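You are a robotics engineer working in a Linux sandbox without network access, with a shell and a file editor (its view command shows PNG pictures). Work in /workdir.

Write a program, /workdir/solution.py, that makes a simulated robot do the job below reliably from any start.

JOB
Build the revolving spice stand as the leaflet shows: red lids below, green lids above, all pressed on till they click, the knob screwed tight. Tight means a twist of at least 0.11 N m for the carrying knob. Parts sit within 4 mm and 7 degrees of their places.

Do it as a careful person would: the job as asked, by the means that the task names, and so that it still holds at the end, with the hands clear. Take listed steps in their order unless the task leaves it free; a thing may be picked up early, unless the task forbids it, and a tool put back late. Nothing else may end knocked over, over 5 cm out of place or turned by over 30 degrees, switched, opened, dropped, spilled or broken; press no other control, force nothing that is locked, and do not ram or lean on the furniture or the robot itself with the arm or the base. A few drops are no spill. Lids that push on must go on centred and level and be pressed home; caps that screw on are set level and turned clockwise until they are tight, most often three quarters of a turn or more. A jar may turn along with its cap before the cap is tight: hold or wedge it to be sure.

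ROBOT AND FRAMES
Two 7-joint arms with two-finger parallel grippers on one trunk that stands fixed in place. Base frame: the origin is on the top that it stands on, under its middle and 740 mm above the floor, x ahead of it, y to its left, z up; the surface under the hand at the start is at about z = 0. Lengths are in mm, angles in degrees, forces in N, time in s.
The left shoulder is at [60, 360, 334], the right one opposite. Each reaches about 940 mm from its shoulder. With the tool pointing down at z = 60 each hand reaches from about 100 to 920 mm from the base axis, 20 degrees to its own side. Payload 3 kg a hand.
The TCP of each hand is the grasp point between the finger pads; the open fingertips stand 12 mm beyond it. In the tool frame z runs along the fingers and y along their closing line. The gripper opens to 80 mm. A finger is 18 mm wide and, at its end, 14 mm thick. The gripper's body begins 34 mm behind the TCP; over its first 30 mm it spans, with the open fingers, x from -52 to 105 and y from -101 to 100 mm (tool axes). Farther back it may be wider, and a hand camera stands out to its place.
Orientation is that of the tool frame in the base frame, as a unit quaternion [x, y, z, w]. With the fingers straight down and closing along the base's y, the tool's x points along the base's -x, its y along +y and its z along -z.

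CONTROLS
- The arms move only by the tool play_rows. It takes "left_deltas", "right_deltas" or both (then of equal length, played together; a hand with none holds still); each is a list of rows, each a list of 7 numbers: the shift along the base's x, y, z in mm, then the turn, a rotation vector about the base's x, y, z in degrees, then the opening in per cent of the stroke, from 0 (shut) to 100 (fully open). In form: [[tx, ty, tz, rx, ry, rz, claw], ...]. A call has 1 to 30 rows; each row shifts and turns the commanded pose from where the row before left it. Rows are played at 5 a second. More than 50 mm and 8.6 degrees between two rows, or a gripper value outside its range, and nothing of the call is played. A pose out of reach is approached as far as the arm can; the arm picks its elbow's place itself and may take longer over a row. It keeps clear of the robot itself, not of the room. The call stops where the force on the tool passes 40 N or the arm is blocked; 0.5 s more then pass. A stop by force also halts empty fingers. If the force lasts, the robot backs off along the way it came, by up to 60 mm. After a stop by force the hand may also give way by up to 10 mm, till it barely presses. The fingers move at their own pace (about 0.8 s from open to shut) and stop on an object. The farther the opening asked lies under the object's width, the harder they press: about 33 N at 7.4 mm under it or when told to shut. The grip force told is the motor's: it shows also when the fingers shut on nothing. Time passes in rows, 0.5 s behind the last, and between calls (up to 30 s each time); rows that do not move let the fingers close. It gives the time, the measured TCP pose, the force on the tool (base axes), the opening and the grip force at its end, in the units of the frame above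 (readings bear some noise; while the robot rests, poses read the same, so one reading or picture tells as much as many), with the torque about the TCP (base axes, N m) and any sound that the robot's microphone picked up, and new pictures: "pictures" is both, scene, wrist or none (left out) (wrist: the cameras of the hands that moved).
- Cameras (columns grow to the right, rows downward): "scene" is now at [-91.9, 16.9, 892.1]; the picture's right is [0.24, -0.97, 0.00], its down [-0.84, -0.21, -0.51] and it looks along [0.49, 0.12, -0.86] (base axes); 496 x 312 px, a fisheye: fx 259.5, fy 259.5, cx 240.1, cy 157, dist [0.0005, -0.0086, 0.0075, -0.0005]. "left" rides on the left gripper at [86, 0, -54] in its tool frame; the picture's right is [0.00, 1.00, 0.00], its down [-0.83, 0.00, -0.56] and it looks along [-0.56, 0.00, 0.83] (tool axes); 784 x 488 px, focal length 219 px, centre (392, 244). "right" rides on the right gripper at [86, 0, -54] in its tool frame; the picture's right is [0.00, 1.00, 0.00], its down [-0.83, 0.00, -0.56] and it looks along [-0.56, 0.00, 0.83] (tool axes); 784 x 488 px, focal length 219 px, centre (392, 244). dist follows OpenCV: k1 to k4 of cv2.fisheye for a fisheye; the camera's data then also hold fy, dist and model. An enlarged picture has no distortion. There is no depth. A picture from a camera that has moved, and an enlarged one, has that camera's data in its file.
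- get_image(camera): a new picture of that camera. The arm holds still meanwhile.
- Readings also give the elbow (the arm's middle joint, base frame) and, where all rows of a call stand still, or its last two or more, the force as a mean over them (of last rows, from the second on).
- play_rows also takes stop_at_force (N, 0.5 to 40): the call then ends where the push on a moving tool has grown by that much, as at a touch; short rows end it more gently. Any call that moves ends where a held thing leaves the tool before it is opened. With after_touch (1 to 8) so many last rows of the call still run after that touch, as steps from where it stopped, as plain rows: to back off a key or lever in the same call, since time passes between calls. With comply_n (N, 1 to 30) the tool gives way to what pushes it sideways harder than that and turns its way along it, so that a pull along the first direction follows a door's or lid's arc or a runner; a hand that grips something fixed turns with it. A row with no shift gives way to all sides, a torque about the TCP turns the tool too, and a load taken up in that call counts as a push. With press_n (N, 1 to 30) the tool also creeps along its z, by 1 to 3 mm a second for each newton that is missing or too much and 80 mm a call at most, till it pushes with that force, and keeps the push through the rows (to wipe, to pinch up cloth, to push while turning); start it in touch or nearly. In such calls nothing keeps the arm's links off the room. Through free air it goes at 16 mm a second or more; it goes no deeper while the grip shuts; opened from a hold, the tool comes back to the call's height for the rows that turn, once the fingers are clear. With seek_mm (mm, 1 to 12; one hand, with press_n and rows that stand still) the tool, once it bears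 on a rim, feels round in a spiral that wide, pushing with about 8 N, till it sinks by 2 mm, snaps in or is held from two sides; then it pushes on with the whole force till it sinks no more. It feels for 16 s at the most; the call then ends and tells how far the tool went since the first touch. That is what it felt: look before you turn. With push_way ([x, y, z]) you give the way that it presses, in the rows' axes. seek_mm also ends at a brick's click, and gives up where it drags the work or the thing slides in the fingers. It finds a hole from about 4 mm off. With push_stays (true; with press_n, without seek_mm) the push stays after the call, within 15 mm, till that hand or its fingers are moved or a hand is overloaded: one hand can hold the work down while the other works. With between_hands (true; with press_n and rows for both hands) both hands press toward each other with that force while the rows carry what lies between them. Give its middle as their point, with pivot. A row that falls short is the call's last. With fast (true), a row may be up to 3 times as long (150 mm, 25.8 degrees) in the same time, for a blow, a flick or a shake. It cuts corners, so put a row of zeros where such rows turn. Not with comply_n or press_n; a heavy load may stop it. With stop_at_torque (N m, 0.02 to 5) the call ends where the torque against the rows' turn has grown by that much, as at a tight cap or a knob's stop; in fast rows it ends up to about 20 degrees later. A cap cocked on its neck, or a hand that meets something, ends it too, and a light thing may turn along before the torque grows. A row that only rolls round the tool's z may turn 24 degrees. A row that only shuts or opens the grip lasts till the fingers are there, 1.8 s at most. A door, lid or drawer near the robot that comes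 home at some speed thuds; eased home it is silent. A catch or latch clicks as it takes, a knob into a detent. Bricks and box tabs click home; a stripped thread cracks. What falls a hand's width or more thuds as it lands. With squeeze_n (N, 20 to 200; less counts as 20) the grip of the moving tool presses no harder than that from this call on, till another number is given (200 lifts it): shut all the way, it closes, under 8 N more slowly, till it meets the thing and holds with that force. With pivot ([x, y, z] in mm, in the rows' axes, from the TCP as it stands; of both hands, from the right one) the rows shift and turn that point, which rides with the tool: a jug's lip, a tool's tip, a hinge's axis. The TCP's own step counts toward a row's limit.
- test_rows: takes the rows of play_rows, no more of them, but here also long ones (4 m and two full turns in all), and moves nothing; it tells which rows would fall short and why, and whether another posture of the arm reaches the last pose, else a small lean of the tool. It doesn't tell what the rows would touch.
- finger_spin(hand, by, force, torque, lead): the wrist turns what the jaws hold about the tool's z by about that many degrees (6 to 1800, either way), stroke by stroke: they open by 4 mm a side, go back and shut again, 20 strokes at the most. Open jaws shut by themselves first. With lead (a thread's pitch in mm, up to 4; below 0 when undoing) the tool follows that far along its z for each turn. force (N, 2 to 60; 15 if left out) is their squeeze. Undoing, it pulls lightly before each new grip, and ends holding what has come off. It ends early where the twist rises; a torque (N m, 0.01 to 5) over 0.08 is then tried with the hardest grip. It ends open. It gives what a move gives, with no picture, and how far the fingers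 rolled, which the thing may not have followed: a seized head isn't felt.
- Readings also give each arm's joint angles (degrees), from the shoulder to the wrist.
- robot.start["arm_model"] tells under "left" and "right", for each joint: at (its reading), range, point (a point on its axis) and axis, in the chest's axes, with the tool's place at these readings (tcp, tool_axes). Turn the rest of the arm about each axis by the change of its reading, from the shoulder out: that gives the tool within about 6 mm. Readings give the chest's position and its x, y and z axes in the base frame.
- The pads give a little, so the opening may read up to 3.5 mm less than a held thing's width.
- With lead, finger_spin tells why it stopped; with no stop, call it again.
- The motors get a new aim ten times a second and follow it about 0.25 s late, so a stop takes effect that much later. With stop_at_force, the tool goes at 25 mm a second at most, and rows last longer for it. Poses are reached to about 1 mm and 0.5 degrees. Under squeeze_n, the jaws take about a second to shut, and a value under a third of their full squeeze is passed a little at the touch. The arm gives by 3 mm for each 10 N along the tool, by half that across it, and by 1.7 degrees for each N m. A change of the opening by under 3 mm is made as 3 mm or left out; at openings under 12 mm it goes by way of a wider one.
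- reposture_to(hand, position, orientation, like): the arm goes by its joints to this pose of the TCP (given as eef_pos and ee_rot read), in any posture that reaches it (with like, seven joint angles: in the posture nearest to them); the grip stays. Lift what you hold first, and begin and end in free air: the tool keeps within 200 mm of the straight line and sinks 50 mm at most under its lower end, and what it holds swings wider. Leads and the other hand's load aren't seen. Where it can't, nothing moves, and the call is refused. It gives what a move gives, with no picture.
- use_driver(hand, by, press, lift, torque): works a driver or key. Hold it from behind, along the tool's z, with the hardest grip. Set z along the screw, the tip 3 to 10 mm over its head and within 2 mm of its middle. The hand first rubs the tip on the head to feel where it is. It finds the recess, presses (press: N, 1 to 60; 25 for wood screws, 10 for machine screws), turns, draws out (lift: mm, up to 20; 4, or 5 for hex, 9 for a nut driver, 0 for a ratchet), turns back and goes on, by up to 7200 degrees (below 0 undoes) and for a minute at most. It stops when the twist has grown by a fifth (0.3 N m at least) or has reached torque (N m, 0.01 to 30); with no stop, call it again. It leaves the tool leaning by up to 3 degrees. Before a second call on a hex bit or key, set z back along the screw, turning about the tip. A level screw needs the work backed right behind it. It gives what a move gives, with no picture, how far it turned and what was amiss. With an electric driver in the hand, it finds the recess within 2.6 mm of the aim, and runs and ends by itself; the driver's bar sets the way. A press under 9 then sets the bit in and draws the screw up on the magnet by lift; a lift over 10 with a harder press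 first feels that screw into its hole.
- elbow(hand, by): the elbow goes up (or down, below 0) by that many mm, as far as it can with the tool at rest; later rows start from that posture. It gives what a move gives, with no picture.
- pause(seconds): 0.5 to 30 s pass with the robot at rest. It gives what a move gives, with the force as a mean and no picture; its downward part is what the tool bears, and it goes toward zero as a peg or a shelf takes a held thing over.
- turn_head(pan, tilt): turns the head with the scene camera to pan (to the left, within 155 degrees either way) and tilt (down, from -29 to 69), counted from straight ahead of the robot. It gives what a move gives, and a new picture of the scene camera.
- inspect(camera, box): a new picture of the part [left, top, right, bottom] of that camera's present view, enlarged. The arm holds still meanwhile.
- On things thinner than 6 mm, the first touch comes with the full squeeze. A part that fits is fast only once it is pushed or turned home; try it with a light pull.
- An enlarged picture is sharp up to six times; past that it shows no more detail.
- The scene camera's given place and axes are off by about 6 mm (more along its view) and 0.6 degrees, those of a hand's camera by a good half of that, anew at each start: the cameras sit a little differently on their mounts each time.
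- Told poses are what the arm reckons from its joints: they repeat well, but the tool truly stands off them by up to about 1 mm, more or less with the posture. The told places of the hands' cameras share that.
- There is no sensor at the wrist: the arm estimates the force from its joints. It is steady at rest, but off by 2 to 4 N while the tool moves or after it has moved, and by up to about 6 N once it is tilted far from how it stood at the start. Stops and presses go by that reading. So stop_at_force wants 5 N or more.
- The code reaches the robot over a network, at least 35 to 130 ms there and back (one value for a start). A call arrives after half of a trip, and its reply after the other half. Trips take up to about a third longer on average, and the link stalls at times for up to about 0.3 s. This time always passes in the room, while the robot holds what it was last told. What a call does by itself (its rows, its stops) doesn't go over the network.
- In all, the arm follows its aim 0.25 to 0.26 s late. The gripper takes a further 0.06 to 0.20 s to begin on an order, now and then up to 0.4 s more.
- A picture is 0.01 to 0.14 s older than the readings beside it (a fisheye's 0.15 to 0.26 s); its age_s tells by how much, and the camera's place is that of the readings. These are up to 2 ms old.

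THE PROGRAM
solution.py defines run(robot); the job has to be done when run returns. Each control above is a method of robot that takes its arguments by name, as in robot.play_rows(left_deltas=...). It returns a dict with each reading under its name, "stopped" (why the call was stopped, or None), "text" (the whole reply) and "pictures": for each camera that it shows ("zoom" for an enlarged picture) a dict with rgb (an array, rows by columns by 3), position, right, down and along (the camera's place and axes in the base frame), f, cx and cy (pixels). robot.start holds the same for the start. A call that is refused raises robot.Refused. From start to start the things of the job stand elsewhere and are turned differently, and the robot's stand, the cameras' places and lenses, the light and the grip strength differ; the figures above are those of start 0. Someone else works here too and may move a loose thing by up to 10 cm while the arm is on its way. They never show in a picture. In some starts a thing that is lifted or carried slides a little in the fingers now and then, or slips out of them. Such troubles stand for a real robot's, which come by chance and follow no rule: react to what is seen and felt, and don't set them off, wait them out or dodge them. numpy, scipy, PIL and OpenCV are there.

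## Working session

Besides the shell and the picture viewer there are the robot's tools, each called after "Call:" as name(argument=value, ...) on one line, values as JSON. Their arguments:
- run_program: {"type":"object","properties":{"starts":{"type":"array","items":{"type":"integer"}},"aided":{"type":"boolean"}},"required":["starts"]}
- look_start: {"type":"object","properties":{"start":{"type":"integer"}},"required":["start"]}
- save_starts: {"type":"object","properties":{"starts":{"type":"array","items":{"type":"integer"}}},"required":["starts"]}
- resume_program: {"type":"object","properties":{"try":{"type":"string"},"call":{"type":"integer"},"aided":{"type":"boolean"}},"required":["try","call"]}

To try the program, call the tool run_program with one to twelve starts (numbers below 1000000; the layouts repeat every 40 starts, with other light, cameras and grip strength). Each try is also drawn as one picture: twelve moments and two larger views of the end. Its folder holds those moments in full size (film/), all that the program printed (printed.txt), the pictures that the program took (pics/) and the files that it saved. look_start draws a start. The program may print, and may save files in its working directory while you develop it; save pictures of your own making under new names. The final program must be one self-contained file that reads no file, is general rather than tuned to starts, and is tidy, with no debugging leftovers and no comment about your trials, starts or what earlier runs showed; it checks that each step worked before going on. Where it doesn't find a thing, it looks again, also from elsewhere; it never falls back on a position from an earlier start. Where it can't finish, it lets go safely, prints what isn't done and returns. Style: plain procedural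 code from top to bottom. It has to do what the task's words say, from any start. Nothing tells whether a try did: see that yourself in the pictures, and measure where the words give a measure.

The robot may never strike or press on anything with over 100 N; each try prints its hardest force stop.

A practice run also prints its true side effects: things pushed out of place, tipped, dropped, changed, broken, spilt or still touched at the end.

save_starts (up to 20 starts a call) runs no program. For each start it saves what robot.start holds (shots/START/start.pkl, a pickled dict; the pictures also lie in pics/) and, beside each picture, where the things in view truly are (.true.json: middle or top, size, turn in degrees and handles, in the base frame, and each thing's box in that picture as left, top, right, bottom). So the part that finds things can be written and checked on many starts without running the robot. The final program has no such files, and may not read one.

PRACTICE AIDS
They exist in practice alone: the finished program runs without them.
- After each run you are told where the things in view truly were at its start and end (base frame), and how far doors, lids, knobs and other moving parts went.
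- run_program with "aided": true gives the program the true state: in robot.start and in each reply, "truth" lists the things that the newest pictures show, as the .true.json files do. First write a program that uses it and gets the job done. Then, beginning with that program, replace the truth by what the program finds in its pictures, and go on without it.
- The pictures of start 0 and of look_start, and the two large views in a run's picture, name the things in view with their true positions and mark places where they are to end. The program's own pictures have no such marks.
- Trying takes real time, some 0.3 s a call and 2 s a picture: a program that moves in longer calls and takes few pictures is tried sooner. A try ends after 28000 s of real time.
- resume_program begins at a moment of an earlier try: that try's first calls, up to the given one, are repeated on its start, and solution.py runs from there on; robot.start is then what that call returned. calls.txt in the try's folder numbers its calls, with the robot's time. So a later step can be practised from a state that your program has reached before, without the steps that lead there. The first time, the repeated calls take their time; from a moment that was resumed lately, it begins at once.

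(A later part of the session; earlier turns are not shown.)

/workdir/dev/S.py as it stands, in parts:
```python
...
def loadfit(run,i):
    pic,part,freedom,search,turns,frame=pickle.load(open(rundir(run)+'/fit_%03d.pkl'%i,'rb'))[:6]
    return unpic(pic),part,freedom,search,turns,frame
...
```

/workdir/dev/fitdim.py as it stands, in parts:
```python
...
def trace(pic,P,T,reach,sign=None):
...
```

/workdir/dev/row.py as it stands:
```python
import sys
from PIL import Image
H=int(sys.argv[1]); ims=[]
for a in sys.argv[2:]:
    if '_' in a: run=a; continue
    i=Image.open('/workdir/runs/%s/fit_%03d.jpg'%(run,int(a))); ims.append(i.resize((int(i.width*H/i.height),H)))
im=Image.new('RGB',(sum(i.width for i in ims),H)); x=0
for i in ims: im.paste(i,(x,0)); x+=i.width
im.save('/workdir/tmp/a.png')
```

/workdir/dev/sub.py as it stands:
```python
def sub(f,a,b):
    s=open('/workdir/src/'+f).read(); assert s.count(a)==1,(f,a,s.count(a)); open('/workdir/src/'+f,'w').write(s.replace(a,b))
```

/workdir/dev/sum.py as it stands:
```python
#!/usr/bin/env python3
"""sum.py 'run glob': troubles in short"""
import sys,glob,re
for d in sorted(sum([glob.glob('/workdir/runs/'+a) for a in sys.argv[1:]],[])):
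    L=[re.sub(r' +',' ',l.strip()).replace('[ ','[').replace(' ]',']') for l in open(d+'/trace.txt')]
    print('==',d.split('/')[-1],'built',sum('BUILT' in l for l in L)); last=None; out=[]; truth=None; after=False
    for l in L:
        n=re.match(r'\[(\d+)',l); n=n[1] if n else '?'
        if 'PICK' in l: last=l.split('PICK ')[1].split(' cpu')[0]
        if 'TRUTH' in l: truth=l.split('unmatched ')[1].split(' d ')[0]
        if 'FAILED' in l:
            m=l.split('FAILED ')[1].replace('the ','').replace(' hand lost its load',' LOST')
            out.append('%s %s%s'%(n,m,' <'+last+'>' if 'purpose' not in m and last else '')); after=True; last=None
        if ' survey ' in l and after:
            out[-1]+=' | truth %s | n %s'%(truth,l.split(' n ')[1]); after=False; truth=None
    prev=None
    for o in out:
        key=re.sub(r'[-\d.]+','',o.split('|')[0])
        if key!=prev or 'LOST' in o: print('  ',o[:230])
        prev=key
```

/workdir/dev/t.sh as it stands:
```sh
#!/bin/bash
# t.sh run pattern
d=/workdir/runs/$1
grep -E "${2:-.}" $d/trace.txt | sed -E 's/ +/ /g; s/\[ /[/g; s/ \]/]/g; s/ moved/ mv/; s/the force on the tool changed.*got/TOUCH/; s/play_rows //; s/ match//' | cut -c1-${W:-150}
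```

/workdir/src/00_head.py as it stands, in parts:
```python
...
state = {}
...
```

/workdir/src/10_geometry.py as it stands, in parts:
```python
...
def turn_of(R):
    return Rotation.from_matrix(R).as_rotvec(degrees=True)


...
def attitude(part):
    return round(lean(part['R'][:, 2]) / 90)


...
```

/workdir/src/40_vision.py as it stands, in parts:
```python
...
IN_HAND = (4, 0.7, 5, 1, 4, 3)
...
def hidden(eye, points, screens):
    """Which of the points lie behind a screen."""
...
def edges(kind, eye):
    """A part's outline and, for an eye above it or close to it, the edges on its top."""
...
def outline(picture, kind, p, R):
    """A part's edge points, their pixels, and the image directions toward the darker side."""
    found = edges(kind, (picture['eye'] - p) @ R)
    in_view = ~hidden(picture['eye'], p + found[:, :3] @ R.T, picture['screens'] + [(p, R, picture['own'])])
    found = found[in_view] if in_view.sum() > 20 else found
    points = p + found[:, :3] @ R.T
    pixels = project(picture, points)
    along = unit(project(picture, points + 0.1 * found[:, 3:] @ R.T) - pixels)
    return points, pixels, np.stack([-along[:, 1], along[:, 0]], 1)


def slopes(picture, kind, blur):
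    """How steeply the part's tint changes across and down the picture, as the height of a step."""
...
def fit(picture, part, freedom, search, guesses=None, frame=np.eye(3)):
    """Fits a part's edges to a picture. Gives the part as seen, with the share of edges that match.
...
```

```bash
cd /workdir && W=220 dev/t.sh 045_start88 . | awk '/PICK/{f=1} f' | head -40
```

```text
[150 t=166] PICK knob right [170.9 74.39 11.18] tilt 115 cpu 21
[155 t=185] TRUTH unmatched spice stand foot [322. -78. 81.] tilt 0 d 64 hands [473. 360. 783.] [120. 34. 92.]
[157 t=187] fit 42 knob 0.53 p [171.73 75.38 11.03] mv [0.83 0.99 -0.15] turn [0. -0. 0.14]
[159 t=188] fit 43 knob 0.56 p [171.87 75.31 10.96] mv [0.15 -0.07 -0.07] turn [0. -0. -0.11]
[160 t=191] right {'stop_at_force': 9} p [121.4, 35.0, 16.9] F [2.0, -0.5, 0.6] T [-0.13, 0.24, 0.05] open 48.1 | 
[161 t=191] fit 44 knob 0.20 p [171.55 75.44 11.01] mv [-0.18 0.05 -0.01] turn [0. -0. 1.69]
[168 t=202] fit 45 knob 0.58 p [594.13 3.32 81.89] mv [-0.49 -0.88 5.84] turn [-0.03 5.61 0.55]
[168 t=202] fit 46 knob 0.59 p [594.16 3.32 81.82] mv [-0.5 -0.88 5.91] turn [-0.04 5.69 0.54]
[168 t=202] fit 47 knob 0.39 p [597.93 2.55 65.14] mv [-5.31 -0.11 22.32] turn [0.03 19.98 -0.18]
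[170 t=206] right {'stop_at_force': 6} p [654.8, 3.2, 15.9] F [0.0, 0.1, 3.9] T [-0.13, -0.1, 0.08] open 30.9 | 
[170 t=206] LOWER knob by 32 (6,) rel [282.75 18.21 10.84] False lag 1.1
[172 t=209] PICK carousel left [491.76 -132.66 0.06] tilt 0 cpu 23
[178 t=222] fit 48 carousel 0.81 p [492.01 -132.58 -0.13] mv [0.25 0.08 -0.19] turn [0.01 -0. -0.02]
[180 t=223] fit 49 carousel 0.78 p [492.08 -132.5 -0.37] mv [0.07 0.08 -0.24] turn [0.01 0. 0.02]
[181 t=226] left {'stop_at_force': 9} p [454.6, -93.9, 17.2] F [2.8, -1.2, 1.5] T [0.17, 0.11, 0.14] open 60.1 | 
[182 t=226] fit 50 carousel 0.71 p [492.05 -132.89 -0.38] mv [0.04 -0.31 -0.25] turn [0.01 -0. -0.04]
[192 t=238] fit 51 foot 0.03 p [317.02 -16.93 -0.01] mv [8.02 -1.93 -0.01] turn [-0. 0. 0.01]
[193 t=238] fit 52 foot 0.04 p [318.86 -43.08 0.02] mv [9.86 -28.08 0.02] turn [0. -0. -0.01]
[193 t=238] FAILED the stand is not where it was
[193 t=238] SAVED failed_193
[198 t=244] fit 53 carousel 0.12 p [436.72 -141.05 75.17] mv [-0.9 -0.25 -0.02] turn [-0.04 -0.31 0.15]
[198 t=244] fit 54 carousel 0.16 p [439.12 -151.79 67.97] mv [-5.11 9.93 7.17] turn [0.23 2.13 -12.07]
[198 t=244] fit 55 carousel 0.11 p [431.73 -152.91 67.52] mv [-11.8 6.59 7.63] turn [0.79 -4.22 -7.99]
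[200 t=251] left {'stop_at_force': 6} p [492.0, -142.3, 26.0] F [1.7, -1.5, -0.5] T [0.25, -0.1, -0.03] open 50.4 | stopped in row 7 (left hand): TOUCH
[200 t=251] LOWER carousel by 32 (6,) rel [129.18 -126.51 8.62] True lag 0.0
[201 t=252] TRUTH unmatched jar carousel [439. -146. 21.] tilt 4 d 155 hands [492. -142. 26.] [473. -360. 783.]
[244 t=300] fit 56 carousel 0.84 p [497.62 267.84 0.26] mv [2.62 0.84 0.26] turn [0. -0. -43.46]
[247 t=303] fit 57 carousel 0.28 p [439.8 -144.15 0.05] mv [1.8 2.85 0.05] turn [0. -0. 3.]
[253 t=312] fit 58 carousel 0.05 p [689.28 541.38 0.] mv [11.28 -4.62 0.] turn [-0. 0. -39.34]
[256 t=316] fit 59 carousel 0.07 p [687.47 209.83 0.01] mv [9.47 11.83 0.01] turn [-0. 0. -12.26]
[260 t=322] fit 60 carousel 0.05 p [444.6 -411.5 0.01] mv [12.6 -3.5 0.01] turn [0. -0. 18.08]
[264 t=326] fit 61 red lid 0.93 p [126.74 -46.05 -0.03] mv [-2.26 1.95 -0.03] turn [-0. -0. 0.24]
[268 t=330] fit 62 red lid 0.89 p [345.6 282.01 -0.21] mv [0.6 0.01 -0.21] turn [-0. -0. 0.13]
[272 t=334] fit 63 red lid 0.88 p [480.42 2.67 -0.14] mv [0.42 -0.33 -0.14] turn [-0. -0. 0.08]
[276 t=339] fit 64 red lid 0.90 p [240.11 -346.5 0.03] mv [-2.89 1.5 0.03] turn [0. -0. 0.]
[280 t=344] fit 65 green lid 1.00 p [157.13 215.67 -0.26] mv [1.13 -0.33 -0.26] turn [-0. -0. -0.06]
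[284 t=349] fit 66 green lid 0.90 p [350.8 -313.28 -0.22] mv [-0.2 -1.28 -0.22] turn [-0. -0. -0.07]
[288 t=353] fit 67 green lid 0.79 p [363.39 134.94 -0.15] mv [0.39 -0.06 -0.15] turn [-0. -0. 0.07]
[292 t=358] fit 68 green lid 0.80 p [189.43 -181.13 -0.02] mv [0.43 -1.13 -0.02] turn [-0. -0. 0.05]
[296 t=365] fit 69 knob 0.16 p [637.01 -4.43 -0.02] mv [13.01 -4.43 -0.02] turn [0. -0. -0.01]
```

View /workdir/runs/045_start88/film.png

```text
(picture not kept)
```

```bash
cd /workdir && python3 dev/sum.py '03[0-9]_*' '045_*' 2>/dev/null | grep -E 'LOST|slid' | sed -E 's/^ +[0-9]+ //; s/\[[^]]*\]//; s/\|.*//' | sed -E 's/(left|right) //g; s/tilt.*//' | sort | uniq -c | sort -rn; python3 dev/sum.py '02[0-9]_*' '03[0-9]_*' '045_*' 2>/dev/null | grep -E 'LOST <carousel|stand is not' | cut -c1-200; cat dev/f11.py | head -30
```

```text
      3 LOST <red lid  
      2 LOST <jar  
      1 LOST <spacer  
import sys,re; sys.path.insert(0,'/workdir/dev')
from S import *
state['built']=[]
out=[]
for run in '029_start13 030_start0 030_start2 030_start3'.split():
    for l in open(rundir(run)+'/trace.txt'):
        m=re.search(r' fit (\d+) (.*) match (\S+) p \[(.*?)\]',l)
        if not m or 'lid' not in m[2] or float(m[3])<.6: continue
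        i=int(m[1]); pic,part,fr,se,tu,frame=loadfit(run,i)
        if fr!=ON_TABLE: continue
        part={**part,'p':np.array(m[4].split(),float)}
        eye=(pic['eye']-middle_of(part))@part['R']; end=part['p']+18*UP
        far=level(bearing(eye)+np.arange(120,241,10.0))@part['R'].T
        rim,within=sample(pic['log'].max(2),project(pic,end+np.stack([20.7*far,17.3*far])))
        out.append((round(float(np.median(np.nan_to_num(rim-within))),2),run[4:],i))
out.sort(); print(len(out),out[:3],out[-32:])
for run,i in (('030_start3',49),('030_start3',175),('030_start1',132)):
    pic,part,fr,se,tu,frame=loadfit(run,i); pic['own']=own_screens(part); spot=middle_of(part)*[1,1,0]
    a=fit(pic,resting('jar',spot),ON_TABLE,18); c=fit(pic,resting('jar',spot,INVERTED),ON_TABLE,18)
    b=fit(pic,part,fr,se,tu); b=fit(pic,b,fr,6,either_end(b)); print(run,i,'%.2f %.2f %.2f'%(a['match'],b['match'],c['match']),middle_of(b),bearing(b['R'][:,2]))
```

```bash
cd /workdir && python3 dev/row.py 380 045_start88 52 53 57 && python3 dev/sum.py '045_*' | cut -c1-170
```

```text
== 045_start80 built 20
   250 jar is not where it was <jar left [233.72 -266.14 0.17] tilt -15> | truth spice jar [168. -242. 34.] tilt 0 | n 21 kno 295 211L 0.61
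   554 left LOST <jar left [494.49 470.11 0.24] tilt 0> | truth spice jar [574. 491. 22.] tilt 90 | n 21 kno 295 211L 0.62; jar 539 484L 0.70
== 045_start81 built 20
   496 jar is not where it was <jar right [190.57 341.46 0.19] tilt -30> | truth spice jar [258. 332. 34.] tilt 0 | n 21 kno 454 -420L 0.68
   621 left hand finds no way to jar <jar left [177.46 -392.75 0.22] tilt -30>
== 045_start83 built 20
   235 jar is not where it was <jar left [537.18 391.35 0.21] tilt 0> | truth spice jar [558. 460. 34.] tilt 0 | n 21 kno 152 -80L 0.54
== 045_start88 built 0
   193 stand is not where it was <carousel left [491.76 -132.66 0.06] tilt 0> | truth jar carousel [439. -146. 21.] tilt 4 | n 20 kno 588 -1L 0.62
   386 stand is not where it was <carousel left [497.62 267.84 0.26] tilt 0>
   425 stand is not to be seen
== 045_start89 built 20
   152 carousel is not where it was <carousel right [486.41 92.13 0.07] tilt 0> | truth jar carousel [489. 174. 15.] tilt 0 | n 21 kno 93 141L 0.66
   774 knob has slid in fingers <knob left [414. 75. 0.] tilt 0> | truth spacer tube [221. 4. 35.] tilt 0 | n 21 kno 412 77 0.54
   920 left LOST <knob left [412.5 77.51 -0.08] tilt 0> | truth None | n 21 kno 400 92L 0.56
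== 045_start91 built 20
   212 jar is not where it was <jar left [512.91 349.74 0.16] tilt 0> | truth spice jar [576. 358. 34.] tilt 0 | n 21 kno 266 -324L 0.56
   778 knob has slid in fingers <knob left [462. 147. 0.] tilt 0> | truth None | n 21 kno 462 149 0.50
== 045_start92 built 20
   372 left hand finds no way to red lid <red lid left [188.15 -282.46 -0.16] tilt 30>
== 045_start94 built 20
   673 knob has slid in fingers <knob left [342. -69. 0.] tilt 0> | truth spice jar [390. -94. 34.] tilt 0 | n 21 kno 343 -66 0.49
== 045_start96 built 20
== 045_start98 built 20
```

View /workdir/tmp/a.png

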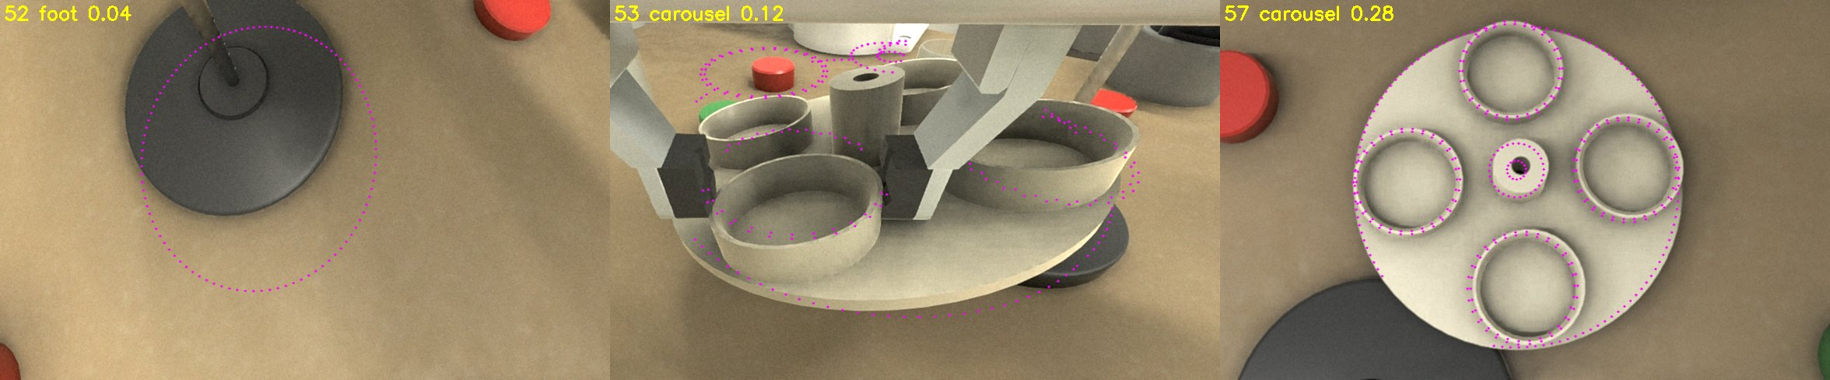

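```bash
cd /workdir && for r in 89 91 94; do echo == $r; W=150 dev/t.sh 045_start$r . | awk '/PICK knob/{n++} /PICK/{k=($0 ~ /knob/)} k && n>=2' | grep -E 'PICK|knob 0|FAILED' | awk '/FAILED/{print; skip=1; next} /PICK/{skip=0} !skip' | cut -c1-140 | head -24; done
```

```text
== 89
[750 t=908] PICK knob left [414. 75. 0.] tilt 0 cpu 80
[757 t=921] fit 239 knob 0.66 p [418.25 73.43 -0.39] mv [4.25 -1.57 -0.39] turn [-0. -0. -0.]
[759 t=922] fit 240 knob 0.73 p [418.07 73.43 -0.69] mv [-0.19 -0.01 -0.31] turn [-0. -0. -0.04]
[761 t=924] fit 241 knob 0.72 p [418.16 73.33 -0.59] mv [-0.1 -0.11 -0.2] turn [-0. -0. -0.19]
[774 t=937] fit 244 knob 0.69 p [371. -113.87 192.72] mv [0.08 -0.66 0.3] turn [-0.1 -0.39 0.01]
[774 t=937] fit 245 knob 0.78 p [371.25 -114.24 191.23] mv [-0.36 -0.64 1.79] turn [-0.18 3.06 0.09]
[774 t=937] fit 246 knob 0.77 p [371.26 -114.26 191.13] mv [-0.38 -0.64 1.88] turn [-0.17 3.31 0.09]
[774 t=937] FAILED the knob has slid in the fingers
[832 t=1004] PICK knob left [412.53 77.34 -0.07] tilt 0 cpu 87
[835 t=1007] fit 256 knob 0.63 p [413.8 75.04 -0.45] mv [1.27 -2.3 -0.38] turn [-0. -0. -0.4]
[837 t=1008] fit 257 knob 0.75 p [413.73 74.98 -0.74] mv [-0.07 -0.06 -0.29] turn [-0. -0. -0.18]
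[839 t=1010] fit 258 knob 0.73 p [413.97 74.97 -0.44] mv [0.18 -0.07 0.01] turn [-0. 0. -0.32]
[852 t=1022] fit 261 knob 0.66 p [369.82 -115.11 192.74] mv [0.35 -0.48 0.11] turn [-0.14 -0.52 0.]
[852 t=1022] fit 262 knob 0.76 p [370.08 -115.61 191.] mv [-0.22 -0.5 1.85] turn [-0.03 3.44 0.02]
[852 t=1022] fit 263 knob 0.76 p [370.08 -115.61 190.99] mv [-0.21 -0.5 1.86] turn [-0.04 3.47 0.03]
[852 t=1022] FAILED the knob has slid in the fingers
[906 t=1078] PICK knob left [412.5 77.51 -0.08] tilt 0 cpu 94
[913 t=1091] fit 273 knob 0.61 p [413.94 75.4 -0.41] mv [1.44 -2.11 -0.32] turn [-0. -0. -0.19]
[915 t=1092] fit 274 knob 0.74 p [413.82 75.31 -0.77] mv [-0.12 -0.08 -0.36] turn [-0. -0. -0.28]
[917 t=1094] fit 275 knob 0.75 p [413.74 75.23 -0.46] mv [-0.2 -0.17 -0.05] turn [-0. -0. -0.37]
[920 t=1098] FAILED the left hand lost its load
[964 t=1139] PICK knob right [400.33 92.8 11.33] tilt -45 cpu 100
[967 t=1149] fit 280 knob 0.70 p [400.64 92.38 10.71] mv [0.32 -0.43 -0.61] turn [-0. -0. 0.08]
[969 t=1150] fit 281 knob 0.80 p [400.81 92.25 10.49] mv [0.17 -0.13 -0.22] turn [0. 0. -0.15]
== 91
[753 t=964] PICK knob left [462. 147. 0.] tilt 0 cpu 81
[760 t=978] fit 245 knob 0.55 p [463.85 143.65 -0.36] mv [1.85 -3.35 -0.36] turn [-0. -0. -0.11]
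[762 t=979] fit 246 knob 0.57 p [463.95 143.63 -0.72] mv [0.1 -0.02 -0.37] turn [-0. -0. -0.3]
[764 t=981] fit 247 knob 0.72 p [463.81 143.49 -0.5] mv [-0.04 -0.16 -0.15] turn [0. -0. -0.66]
[778 t=996] fit 250 knob 0.66 p [385.78 -34.65 192.9] mv [-0.45 -0.6 0.34] turn [-0.61 0.04 0.03]
[778 t=996] fit 251 knob 0.76 p [386.03 -35.09 191.23] mv [-0.96 -0.63 2.02] turn [-0.55 4.11 0.34]
[778 t=996] fit 252 knob 0.75 p [386.06 -35.11 191.1] mv [-0.99 -0.62 2.15] turn [-0.51 4.49 0.36]
[778 t=996] FAILED the knob has slid in the fingers
[836 t=1064] PICK knob left [462.03 149.58 -0.13] tilt 0 cpu 89
[840 t=1069] fit 262 knob 0.57 p [462.1 147.33 -0.39] mv [0.07 -2.24 -0.26] turn [-0. -0. -0.14]
[842 t=1070] fit 263 knob 0.59 p [462.13 147.1 -0.63] mv [0.03 -0.23 -0.24] turn [-0. -0. -0.18]
[844 t=1073] fit 264 knob 0.70 p [462.35 146.97 -0.42] mv [0.25 -0.36 -0.03] turn [0. -0. -0.2]
[858 t=1088] fit 267 knob 0.70 p [385.65 -36.15 192.88] mv [-0.1 -0.35 0.03] turn [-0.37 -0.05 0.]
[858 t=1088] fit 268 knob 0.77 p [386. -36.6 191.02] mv [-0.66 -0.34 1.89] turn [-0.37 4.47 0.24]
[858 t=1088] fit 269 knob 0.75 p [386.01 -36.6 190.95] mv [-0.68 -0.33 1.95] turn [-0.39 4.69 0.25]
[861 t=1091] fit 270 knob 0.69 p [385.68 -35.7 157.63] mv [-0.47 0.41 0.45] turn [-0. -0.13 0.01]
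[861 t=1091] fit 271 knob 0.69 p [385.67 -35.7 157.62] mv [-0.47 0.4 0.46] turn [0. -0.11 0.01]
[861 t=1091] fit 272 knob 0.59 p [387.93 -38.92 157.41] mv [-4.4 0.32 0.65] turn [0.08 -3.51 0.01]
[869 t=1267] fit 273 knob 0.60 p [386.14 -36.14 150.52] mv [0.32 -0.53 0.52] turn [-0.71 -0.71 0.2]
== 94
[650 t=813] PICK knob left [342. -69. 0.] tilt 0 cpu 78
[656 t=825] fit 229 knob 0.52 p [343.38 -73.26 -0.31] mv [1.38 -4.26 -0.31] turn [-0. -0. 0.21]
[658 t=826] fit 230 knob 0.60 p [343.1 -73.4 -0.56] mv [-0.28 -0.15 -0.25] turn [0. -0. 0.11]
[660 t=829] fit 231 knob 0.72 p [342.81 -73.92 -0.52] mv [-0.57 -0.66 -0.21] turn [0. -0. 0.12]
[673 t=841] fit 234 knob 0.68 p [468.65 85.35 192.5] mv [-0.46 -0.57 -0.11] turn [-0.24 0. 0.01]
[673 t=841] fit 235 knob 0.77 p [468.88 84.94 190.75] mv [-0.93 -0.55 1.64] turn [-0.28 4.61 0.19]
[673 t=841] fit 236 knob 0.78 p [468.89 84.91 190.61] mv [-0.96 -0.55 1.78] turn [-0.24 5.04 0.18]
[673 t=841] FAILED the knob has slid in the fingers
[732 t=911] PICK knob left [343.89 -66.38 -0.19] tilt 0 cpu 85
[736 t=916] fit 246 knob 0.57 p [342.26 -68.76 -0.51] mv [-1.63 -2.38 -0.32] turn [-0. -0. 0.32]
[738 t=917] fit 247 knob 0.60 p [342.31 -68.75 -0.74] mv [0.05 0.01 -0.23] turn [0. -0. 0.31]
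[740 t=919] fit 248 knob 0.75 p [342.1 -69.22 -0.55] mv [-0.16 -0.47 -0.04] turn [0. -0. 0.55]
[753 t=932] fit 251 knob 0.67 p [468.03 85.32 192.75] mv [-0.39 -0.4 -0.46] turn [0.3 0.07 0.]
[753 t=932] fit 252 knob 0.75 p [468.28 84.93 191.11] mv [-0.85 -0.37 1.18] turn [0.27 4.27 -0.16]
[753 t=932] fit 253 knob 0.81 p [468.31 84.89 190.84] mv [-0.9 -0.37 1.45] turn [0.22 5.2 -0.15]
[753 t=932] FAILED the knob has slid in the fingers
[807 t=990] PICK knob left [343.08 -66.92 -0.2] tilt 0 cpu 92
[814 t=1003] fit 263 knob 0.60 p [342.03 -69.23 -0.45] mv [-1.05 -2.31 -0.25] turn [0. -0. 0.13]
[816 t=1004] fit 264 knob 0.61 p [342.03 -69.3 -0.54] mv [0. -0.07 -0.09] turn [0. -0. 0.31]
[818 t=1006] fit 265 knob 0.77 p [342.02 -69.4 -0.39] mv [-0.01 -0.17 0.07] turn [0. -0. 0.27]
[831 t=1019] fit 268 knob 0.71 p [469.35 86.47 192.91] mv [-0.11 -0.1 0.04] turn [-0.31 0.2 0.03]
[831 t=1019] fit 269 knob 0.70 p [469.34 86.47 192.91] mv [-0.11 -0.1 0.04] turn [-0.31 0.21 0.03]
[831 t=1019] fit 270 knob 0.77 p [469.51 86.19 191.62] mv [-0.44 -0.09 1.32] turn [-0.49 3.62 0.28]
[834 t=1022] fit 271 knob 0.72 p [468.12 83.78 157.77] mv [0.74 -0.37 0.03] turn [-0. 0.31 0.01]
```

```bash
cd /workdir && python3 dev/row.py 620 045_start89 244 245 045_start94 234 235; cat dev/S.py
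```

```text
"""offline access to src"""
import glob,pickle,sys,types
sys.path.insert(0,'/workdir/dev')
exec(''.join(open(f).read() for f in sorted(glob.glob('/workdir/src/*.py'))))
from u import sheet
from PIL import Image
np.set_printoptions(linewidth=220,suppress=True,precision=2)
def unpic(p):
    rgb=cv2.imdecode(p['rgb'],1); return {**p,'rgb':rgb,'log':np.log(rgb.astype(np.float32)+8)}
def rundir(run): return run if run.startswith('/') else '/workdir/runs/'+run
def loadfit(run,i):
    pic,part,freedom,search,turns,frame=pickle.load(open(rundir(run)+'/fit_%03d.pkl'%i,'rb'))[:6]
    return unpic(pic),part,freedom,search,turns,frame
def overlay(pic,px,text=''):
    im=pic['rgb'].astype(float); im=np.clip(im*130/im.mean(),0,255).astype(np.uint8).copy()
    for u,v in px:
        if abs(u)<3000 and abs(v)<3000: cv2.circle(im,(int(u*16),int(v*16)),14,(255,0,255),-1,cv2.LINE_AA,4)
    im=im[::-1,::-1].copy(); cv2.putText(im,text,(5,25),0,.8,(255,255,0),2); return im
def old(p): return {'rgb':p['rgb'],'position':p['eye'],'right':p['axes'][:,0],'down':p['axes'][:,1],'along':p['axes'][:,2],'f':p['f'],'cx':p['middle'][0]+.5,'cy':p['middle'][1]+.5}
def loadstate(path):
    keep,n=pickle.load(open(glob.glob('/workdir/runs/'+path)[0],'rb')); state.clear(); state.update(keep); state['now']=keep.get('_now',{})
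def set_hand(hand,q):
    p,R=forward(hand,q)[:2]; state['aim'][hand]=(p,R)
    state['now'].update({hand+'_eef_pos':p,hand+'_ee_rot':Rotation.from_matrix(R).as_quat(),hand+'_joint angles':q,hand+'_opening':45})
```

View /workdir/tmp/a.png

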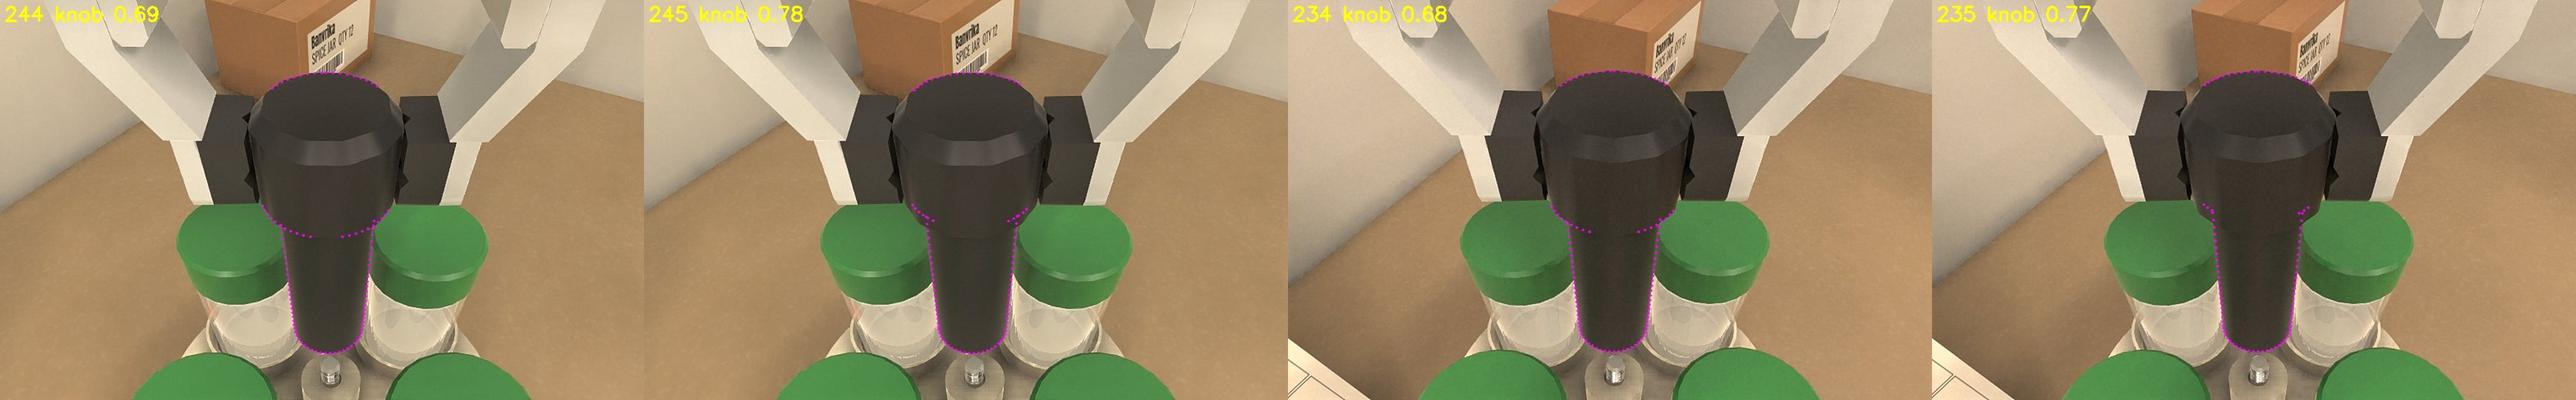

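```bash
cd /workdir/dev && python3 - <<'E'
from sub import sub
sub('40_vision.py',"""    \"\"\"A part's edge points, their pixels, and the image directions toward the darker side.\"\"\"
    found = edges(kind, (picture['eye'] - p) @ R)
    in_view = ~hidden(picture['eye'], p + found[:, :3] @ R.T, picture['screens'] + [(p, R, picture['own'])])
    found = found[in_view] if in_view.sum() > 20 else found
    points = p + found[:, :3] @ R.T
""","""    \"\"\"A part's edge points, their pixels, and the image directions toward the darker side.

    The black knob shows no edge where more of it lies behind.
    \"\"\"
    eye = picture['eye']
    found = edges(kind, (eye - p) @ R)
    points = p + found[:, :3] @ R.T
    beyond = 2 * points - eye if kind == 'knob' else points
    in_view = ~hidden(eye, points, picture['screens']) & ~hidden(eye, beyond, [(p, R, picture['own'])])
    found, points = (found[in_view], points[in_view]) if in_view.sum() > 20 else (found, points)
""")
E
cat > k1.py <<'E'
import sys,re; sys.path.insert(0,'/workdir/dev')
from S import *
state['built']=[]
rows=[]
for d in sorted(glob.glob('/workdir/runs/045_*')):
    for l in open(d+'/trace.txt'):
        m=re.search(r' fit (\d+) knob match (\S+) p \[(.*?)\]',l)
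        if not m: continue
        i=int(m[1]); pic,part,fr,se,tu,frame=loadfit(d,i); s=fit(pic,part,fr,se,tu,frame)
        rows.append((d[-2:],i,fr==IN_HAND,se,float(m[2]),s['match'],np.linalg.norm(s['p']-np.array(m[3].split(),float)),(turn_of(s['R']@part['R'].T)@frame)[1],attitude(part)))
for r in rows:
    if r[2] and r[8]==0: print('%s:%d %.2f>%.2f t%.0f'%(r[0],r[1],r[4],r[5],r[7]),end='\n' if r[3]==12 else ' | ')
t=np.array([r[4:7] for r in rows if not r[2]])
for lo,hi in((0,.2),(.2,.36),(.36,.5),(.5,.65),(.65,1)):
    k=(t[:,0]>=lo)&(t[:,0]<hi); print(lo,hi,k.sum(),'new',t[k,1].min(),t[k,1].mean(),t[k,1].max(),'shift',np.percentile(t[k,2],[50,90,100]))
E
python3 k1.py | cut -c1-140 | tail -45
```

```text
80:279 0.86>0.86 t-1 | 80:280 0.45>0.45 t-4 | 80:281 0.71>0.71 t-4
80:287 0.83>0.85 t-0 | 80:288 0.82>0.85 t-0 | 80:289 0.83>0.86 t-0
80:290 0.77>0.76 t0 | 80:291 0.77>0.79 t0 | 80:292 0.78>0.65 t-4
81:227 0.51>0.55 t-0 | 81:228 0.52>0.56 t-0 | 81:229 0.40>0.46 t-6
81:235 0.69>0.80 t0 | 81:236 0.68>0.78 t0 | 81:237 0.73>0.77 t2
81:238 0.66>0.74 t1 | 81:239 0.63>0.67 t-2 | 81:240 0.63>0.72 t-2
83:255 0.97>0.97 t-1 | 83:256 0.96>0.96 t-1 | 83:257 0.98>0.98 t-1
83:263 0.82>0.88 t0 | 83:264 0.82>0.88 t0 | 83:265 0.83>0.87 t0
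83:266 0.81>0.82 t0 | 83:267 0.81>0.83 t0 | 83:268 0.82>0.84 t0
89:236 0.84>0.84 t1 | 89:237 0.71>0.71 t-2 | 89:238 0.58>0.58 t-7
89:244 0.69>0.74 t-0 | 89:245 0.78>0.73 t-0 | 89:246 0.77>0.80 t3
89:247 0.81>0.88 t-3 | 89:248 0.80>0.87 t-3 | 89:249 0.80>0.87 t-3
89:261 0.66>0.72 t-0 | 89:262 0.76>0.77 t3 | 89:263 0.76>0.78 t4
89:264 0.82>0.86 t-3 | 89:265 0.82>0.87 t-3 | 89:266 0.80>0.88 t-3
89:283 0.87>0.87 t-2 | 89:284 0.88>0.88 t-0 | 89:285 0.88>0.88 t-0
89:291 0.73>0.79 t-0 | 89:292 0.78>0.80 t3 | 89:293 0.77>0.79 t3
89:294 0.70>0.71 t0 | 89:295 0.59>0.65 t-2 | 89:296 0.72>0.65 t-3
91:242 0.90>0.90 t-0 | 91:243 0.40>0.40 t4 | 91:244 0.90>0.90 t-1
91:250 0.66>0.73 t0 | 91:251 0.76>0.77 t4 | 91:252 0.75>0.75 t4
91:253 0.85>0.90 t-4 | 91:254 0.85>0.88 t-4 | 91:255 0.87>0.91 t-4
91:267 0.70>0.72 t0 | 91:268 0.77>0.77 t5 | 91:269 0.75>0.75 t5
91:270 0.69>0.74 t-0 | 91:271 0.69>0.73 t-0 | 91:272 0.59>0.61 t-3
92:220 0.71>0.81 t-0 | 92:221 0.75>0.80 t-0 | 92:222 0.77>0.79 t2
92:223 0.72>0.78 t0 | 92:224 0.69>0.79 t0 | 92:225 0.72>0.78 t0
94:226 0.74>0.74 t-1 | 94:227 0.82>0.82 t1 | 94:228 0.83>0.83 t1
94:234 0.68>0.76 t0 | 94:235 0.77>0.76 t4 | 94:236 0.78>0.79 t5
94:237 0.89>0.94 t-4 | 94:238 0.89>0.93 t-4 | 94:239 0.90>0.93 t-4
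94:251 0.67>0.73 t0 | 94:252 0.75>0.78 t4 | 94:253 0.81>0.81 t5
94:254 0.89>0.93 t-5 | 94:255 0.89>0.93 t-5 | 94:256 0.89>0.95 t-5
94:268 0.71>0.75 t0 | 94:269 0.70>0.75 t1 | 94:270 0.77>0.78 t4
94:271 0.72>0.75 t0 | 94:272 0.70>0.77 t0 | 94:273 0.72>0.69 t-1
96:44 0.90>0.90 t-1 | 96:45 0.86>0.86 t0 | 96:46 0.90>0.90 t-1
96:228 0.66>0.73 t0 | 96:229 0.68>0.76 t4 | 96:230 0.73>0.77 t4
96:231 0.70>0.75 t0 | 96:232 0.63>0.69 t-2 | 96:233 0.60>0.67 t-2
98:214 0.79>0.80 t0 | 98:215 0.77>0.81 t0 | 98:216 0.80>0.80 t0
98:217 0.74>0.78 t-0 | 98:218 0.74>0.69 t-2 | 98:219 0.74>0.65 t-5
0 0.2 34 new 0.01771860070856606 0.11436273037259154 0.19222125429280054 shift [ 0.02  2.23 37.1 ]
0.2 0.36 22 new 0.20966137100386437 0.27889386040357994 0.34390081876893325 shift [0.01 0.04 2.72]
0.36 0.5 15 new 0.3607305936073059 0.4347480913909531 0.5729759818807305 shift [0.   0.04 0.07]
0.5 0.65 59 new 0.518379244267946 0.6027306239675652 0.694363504652767 shift [0.01 0.07 0.72]
0.65 1 57 new 0.6482289402955514 0.7547212349064762 0.9095238095238095 shift [0.01 0.05 1.36]
```

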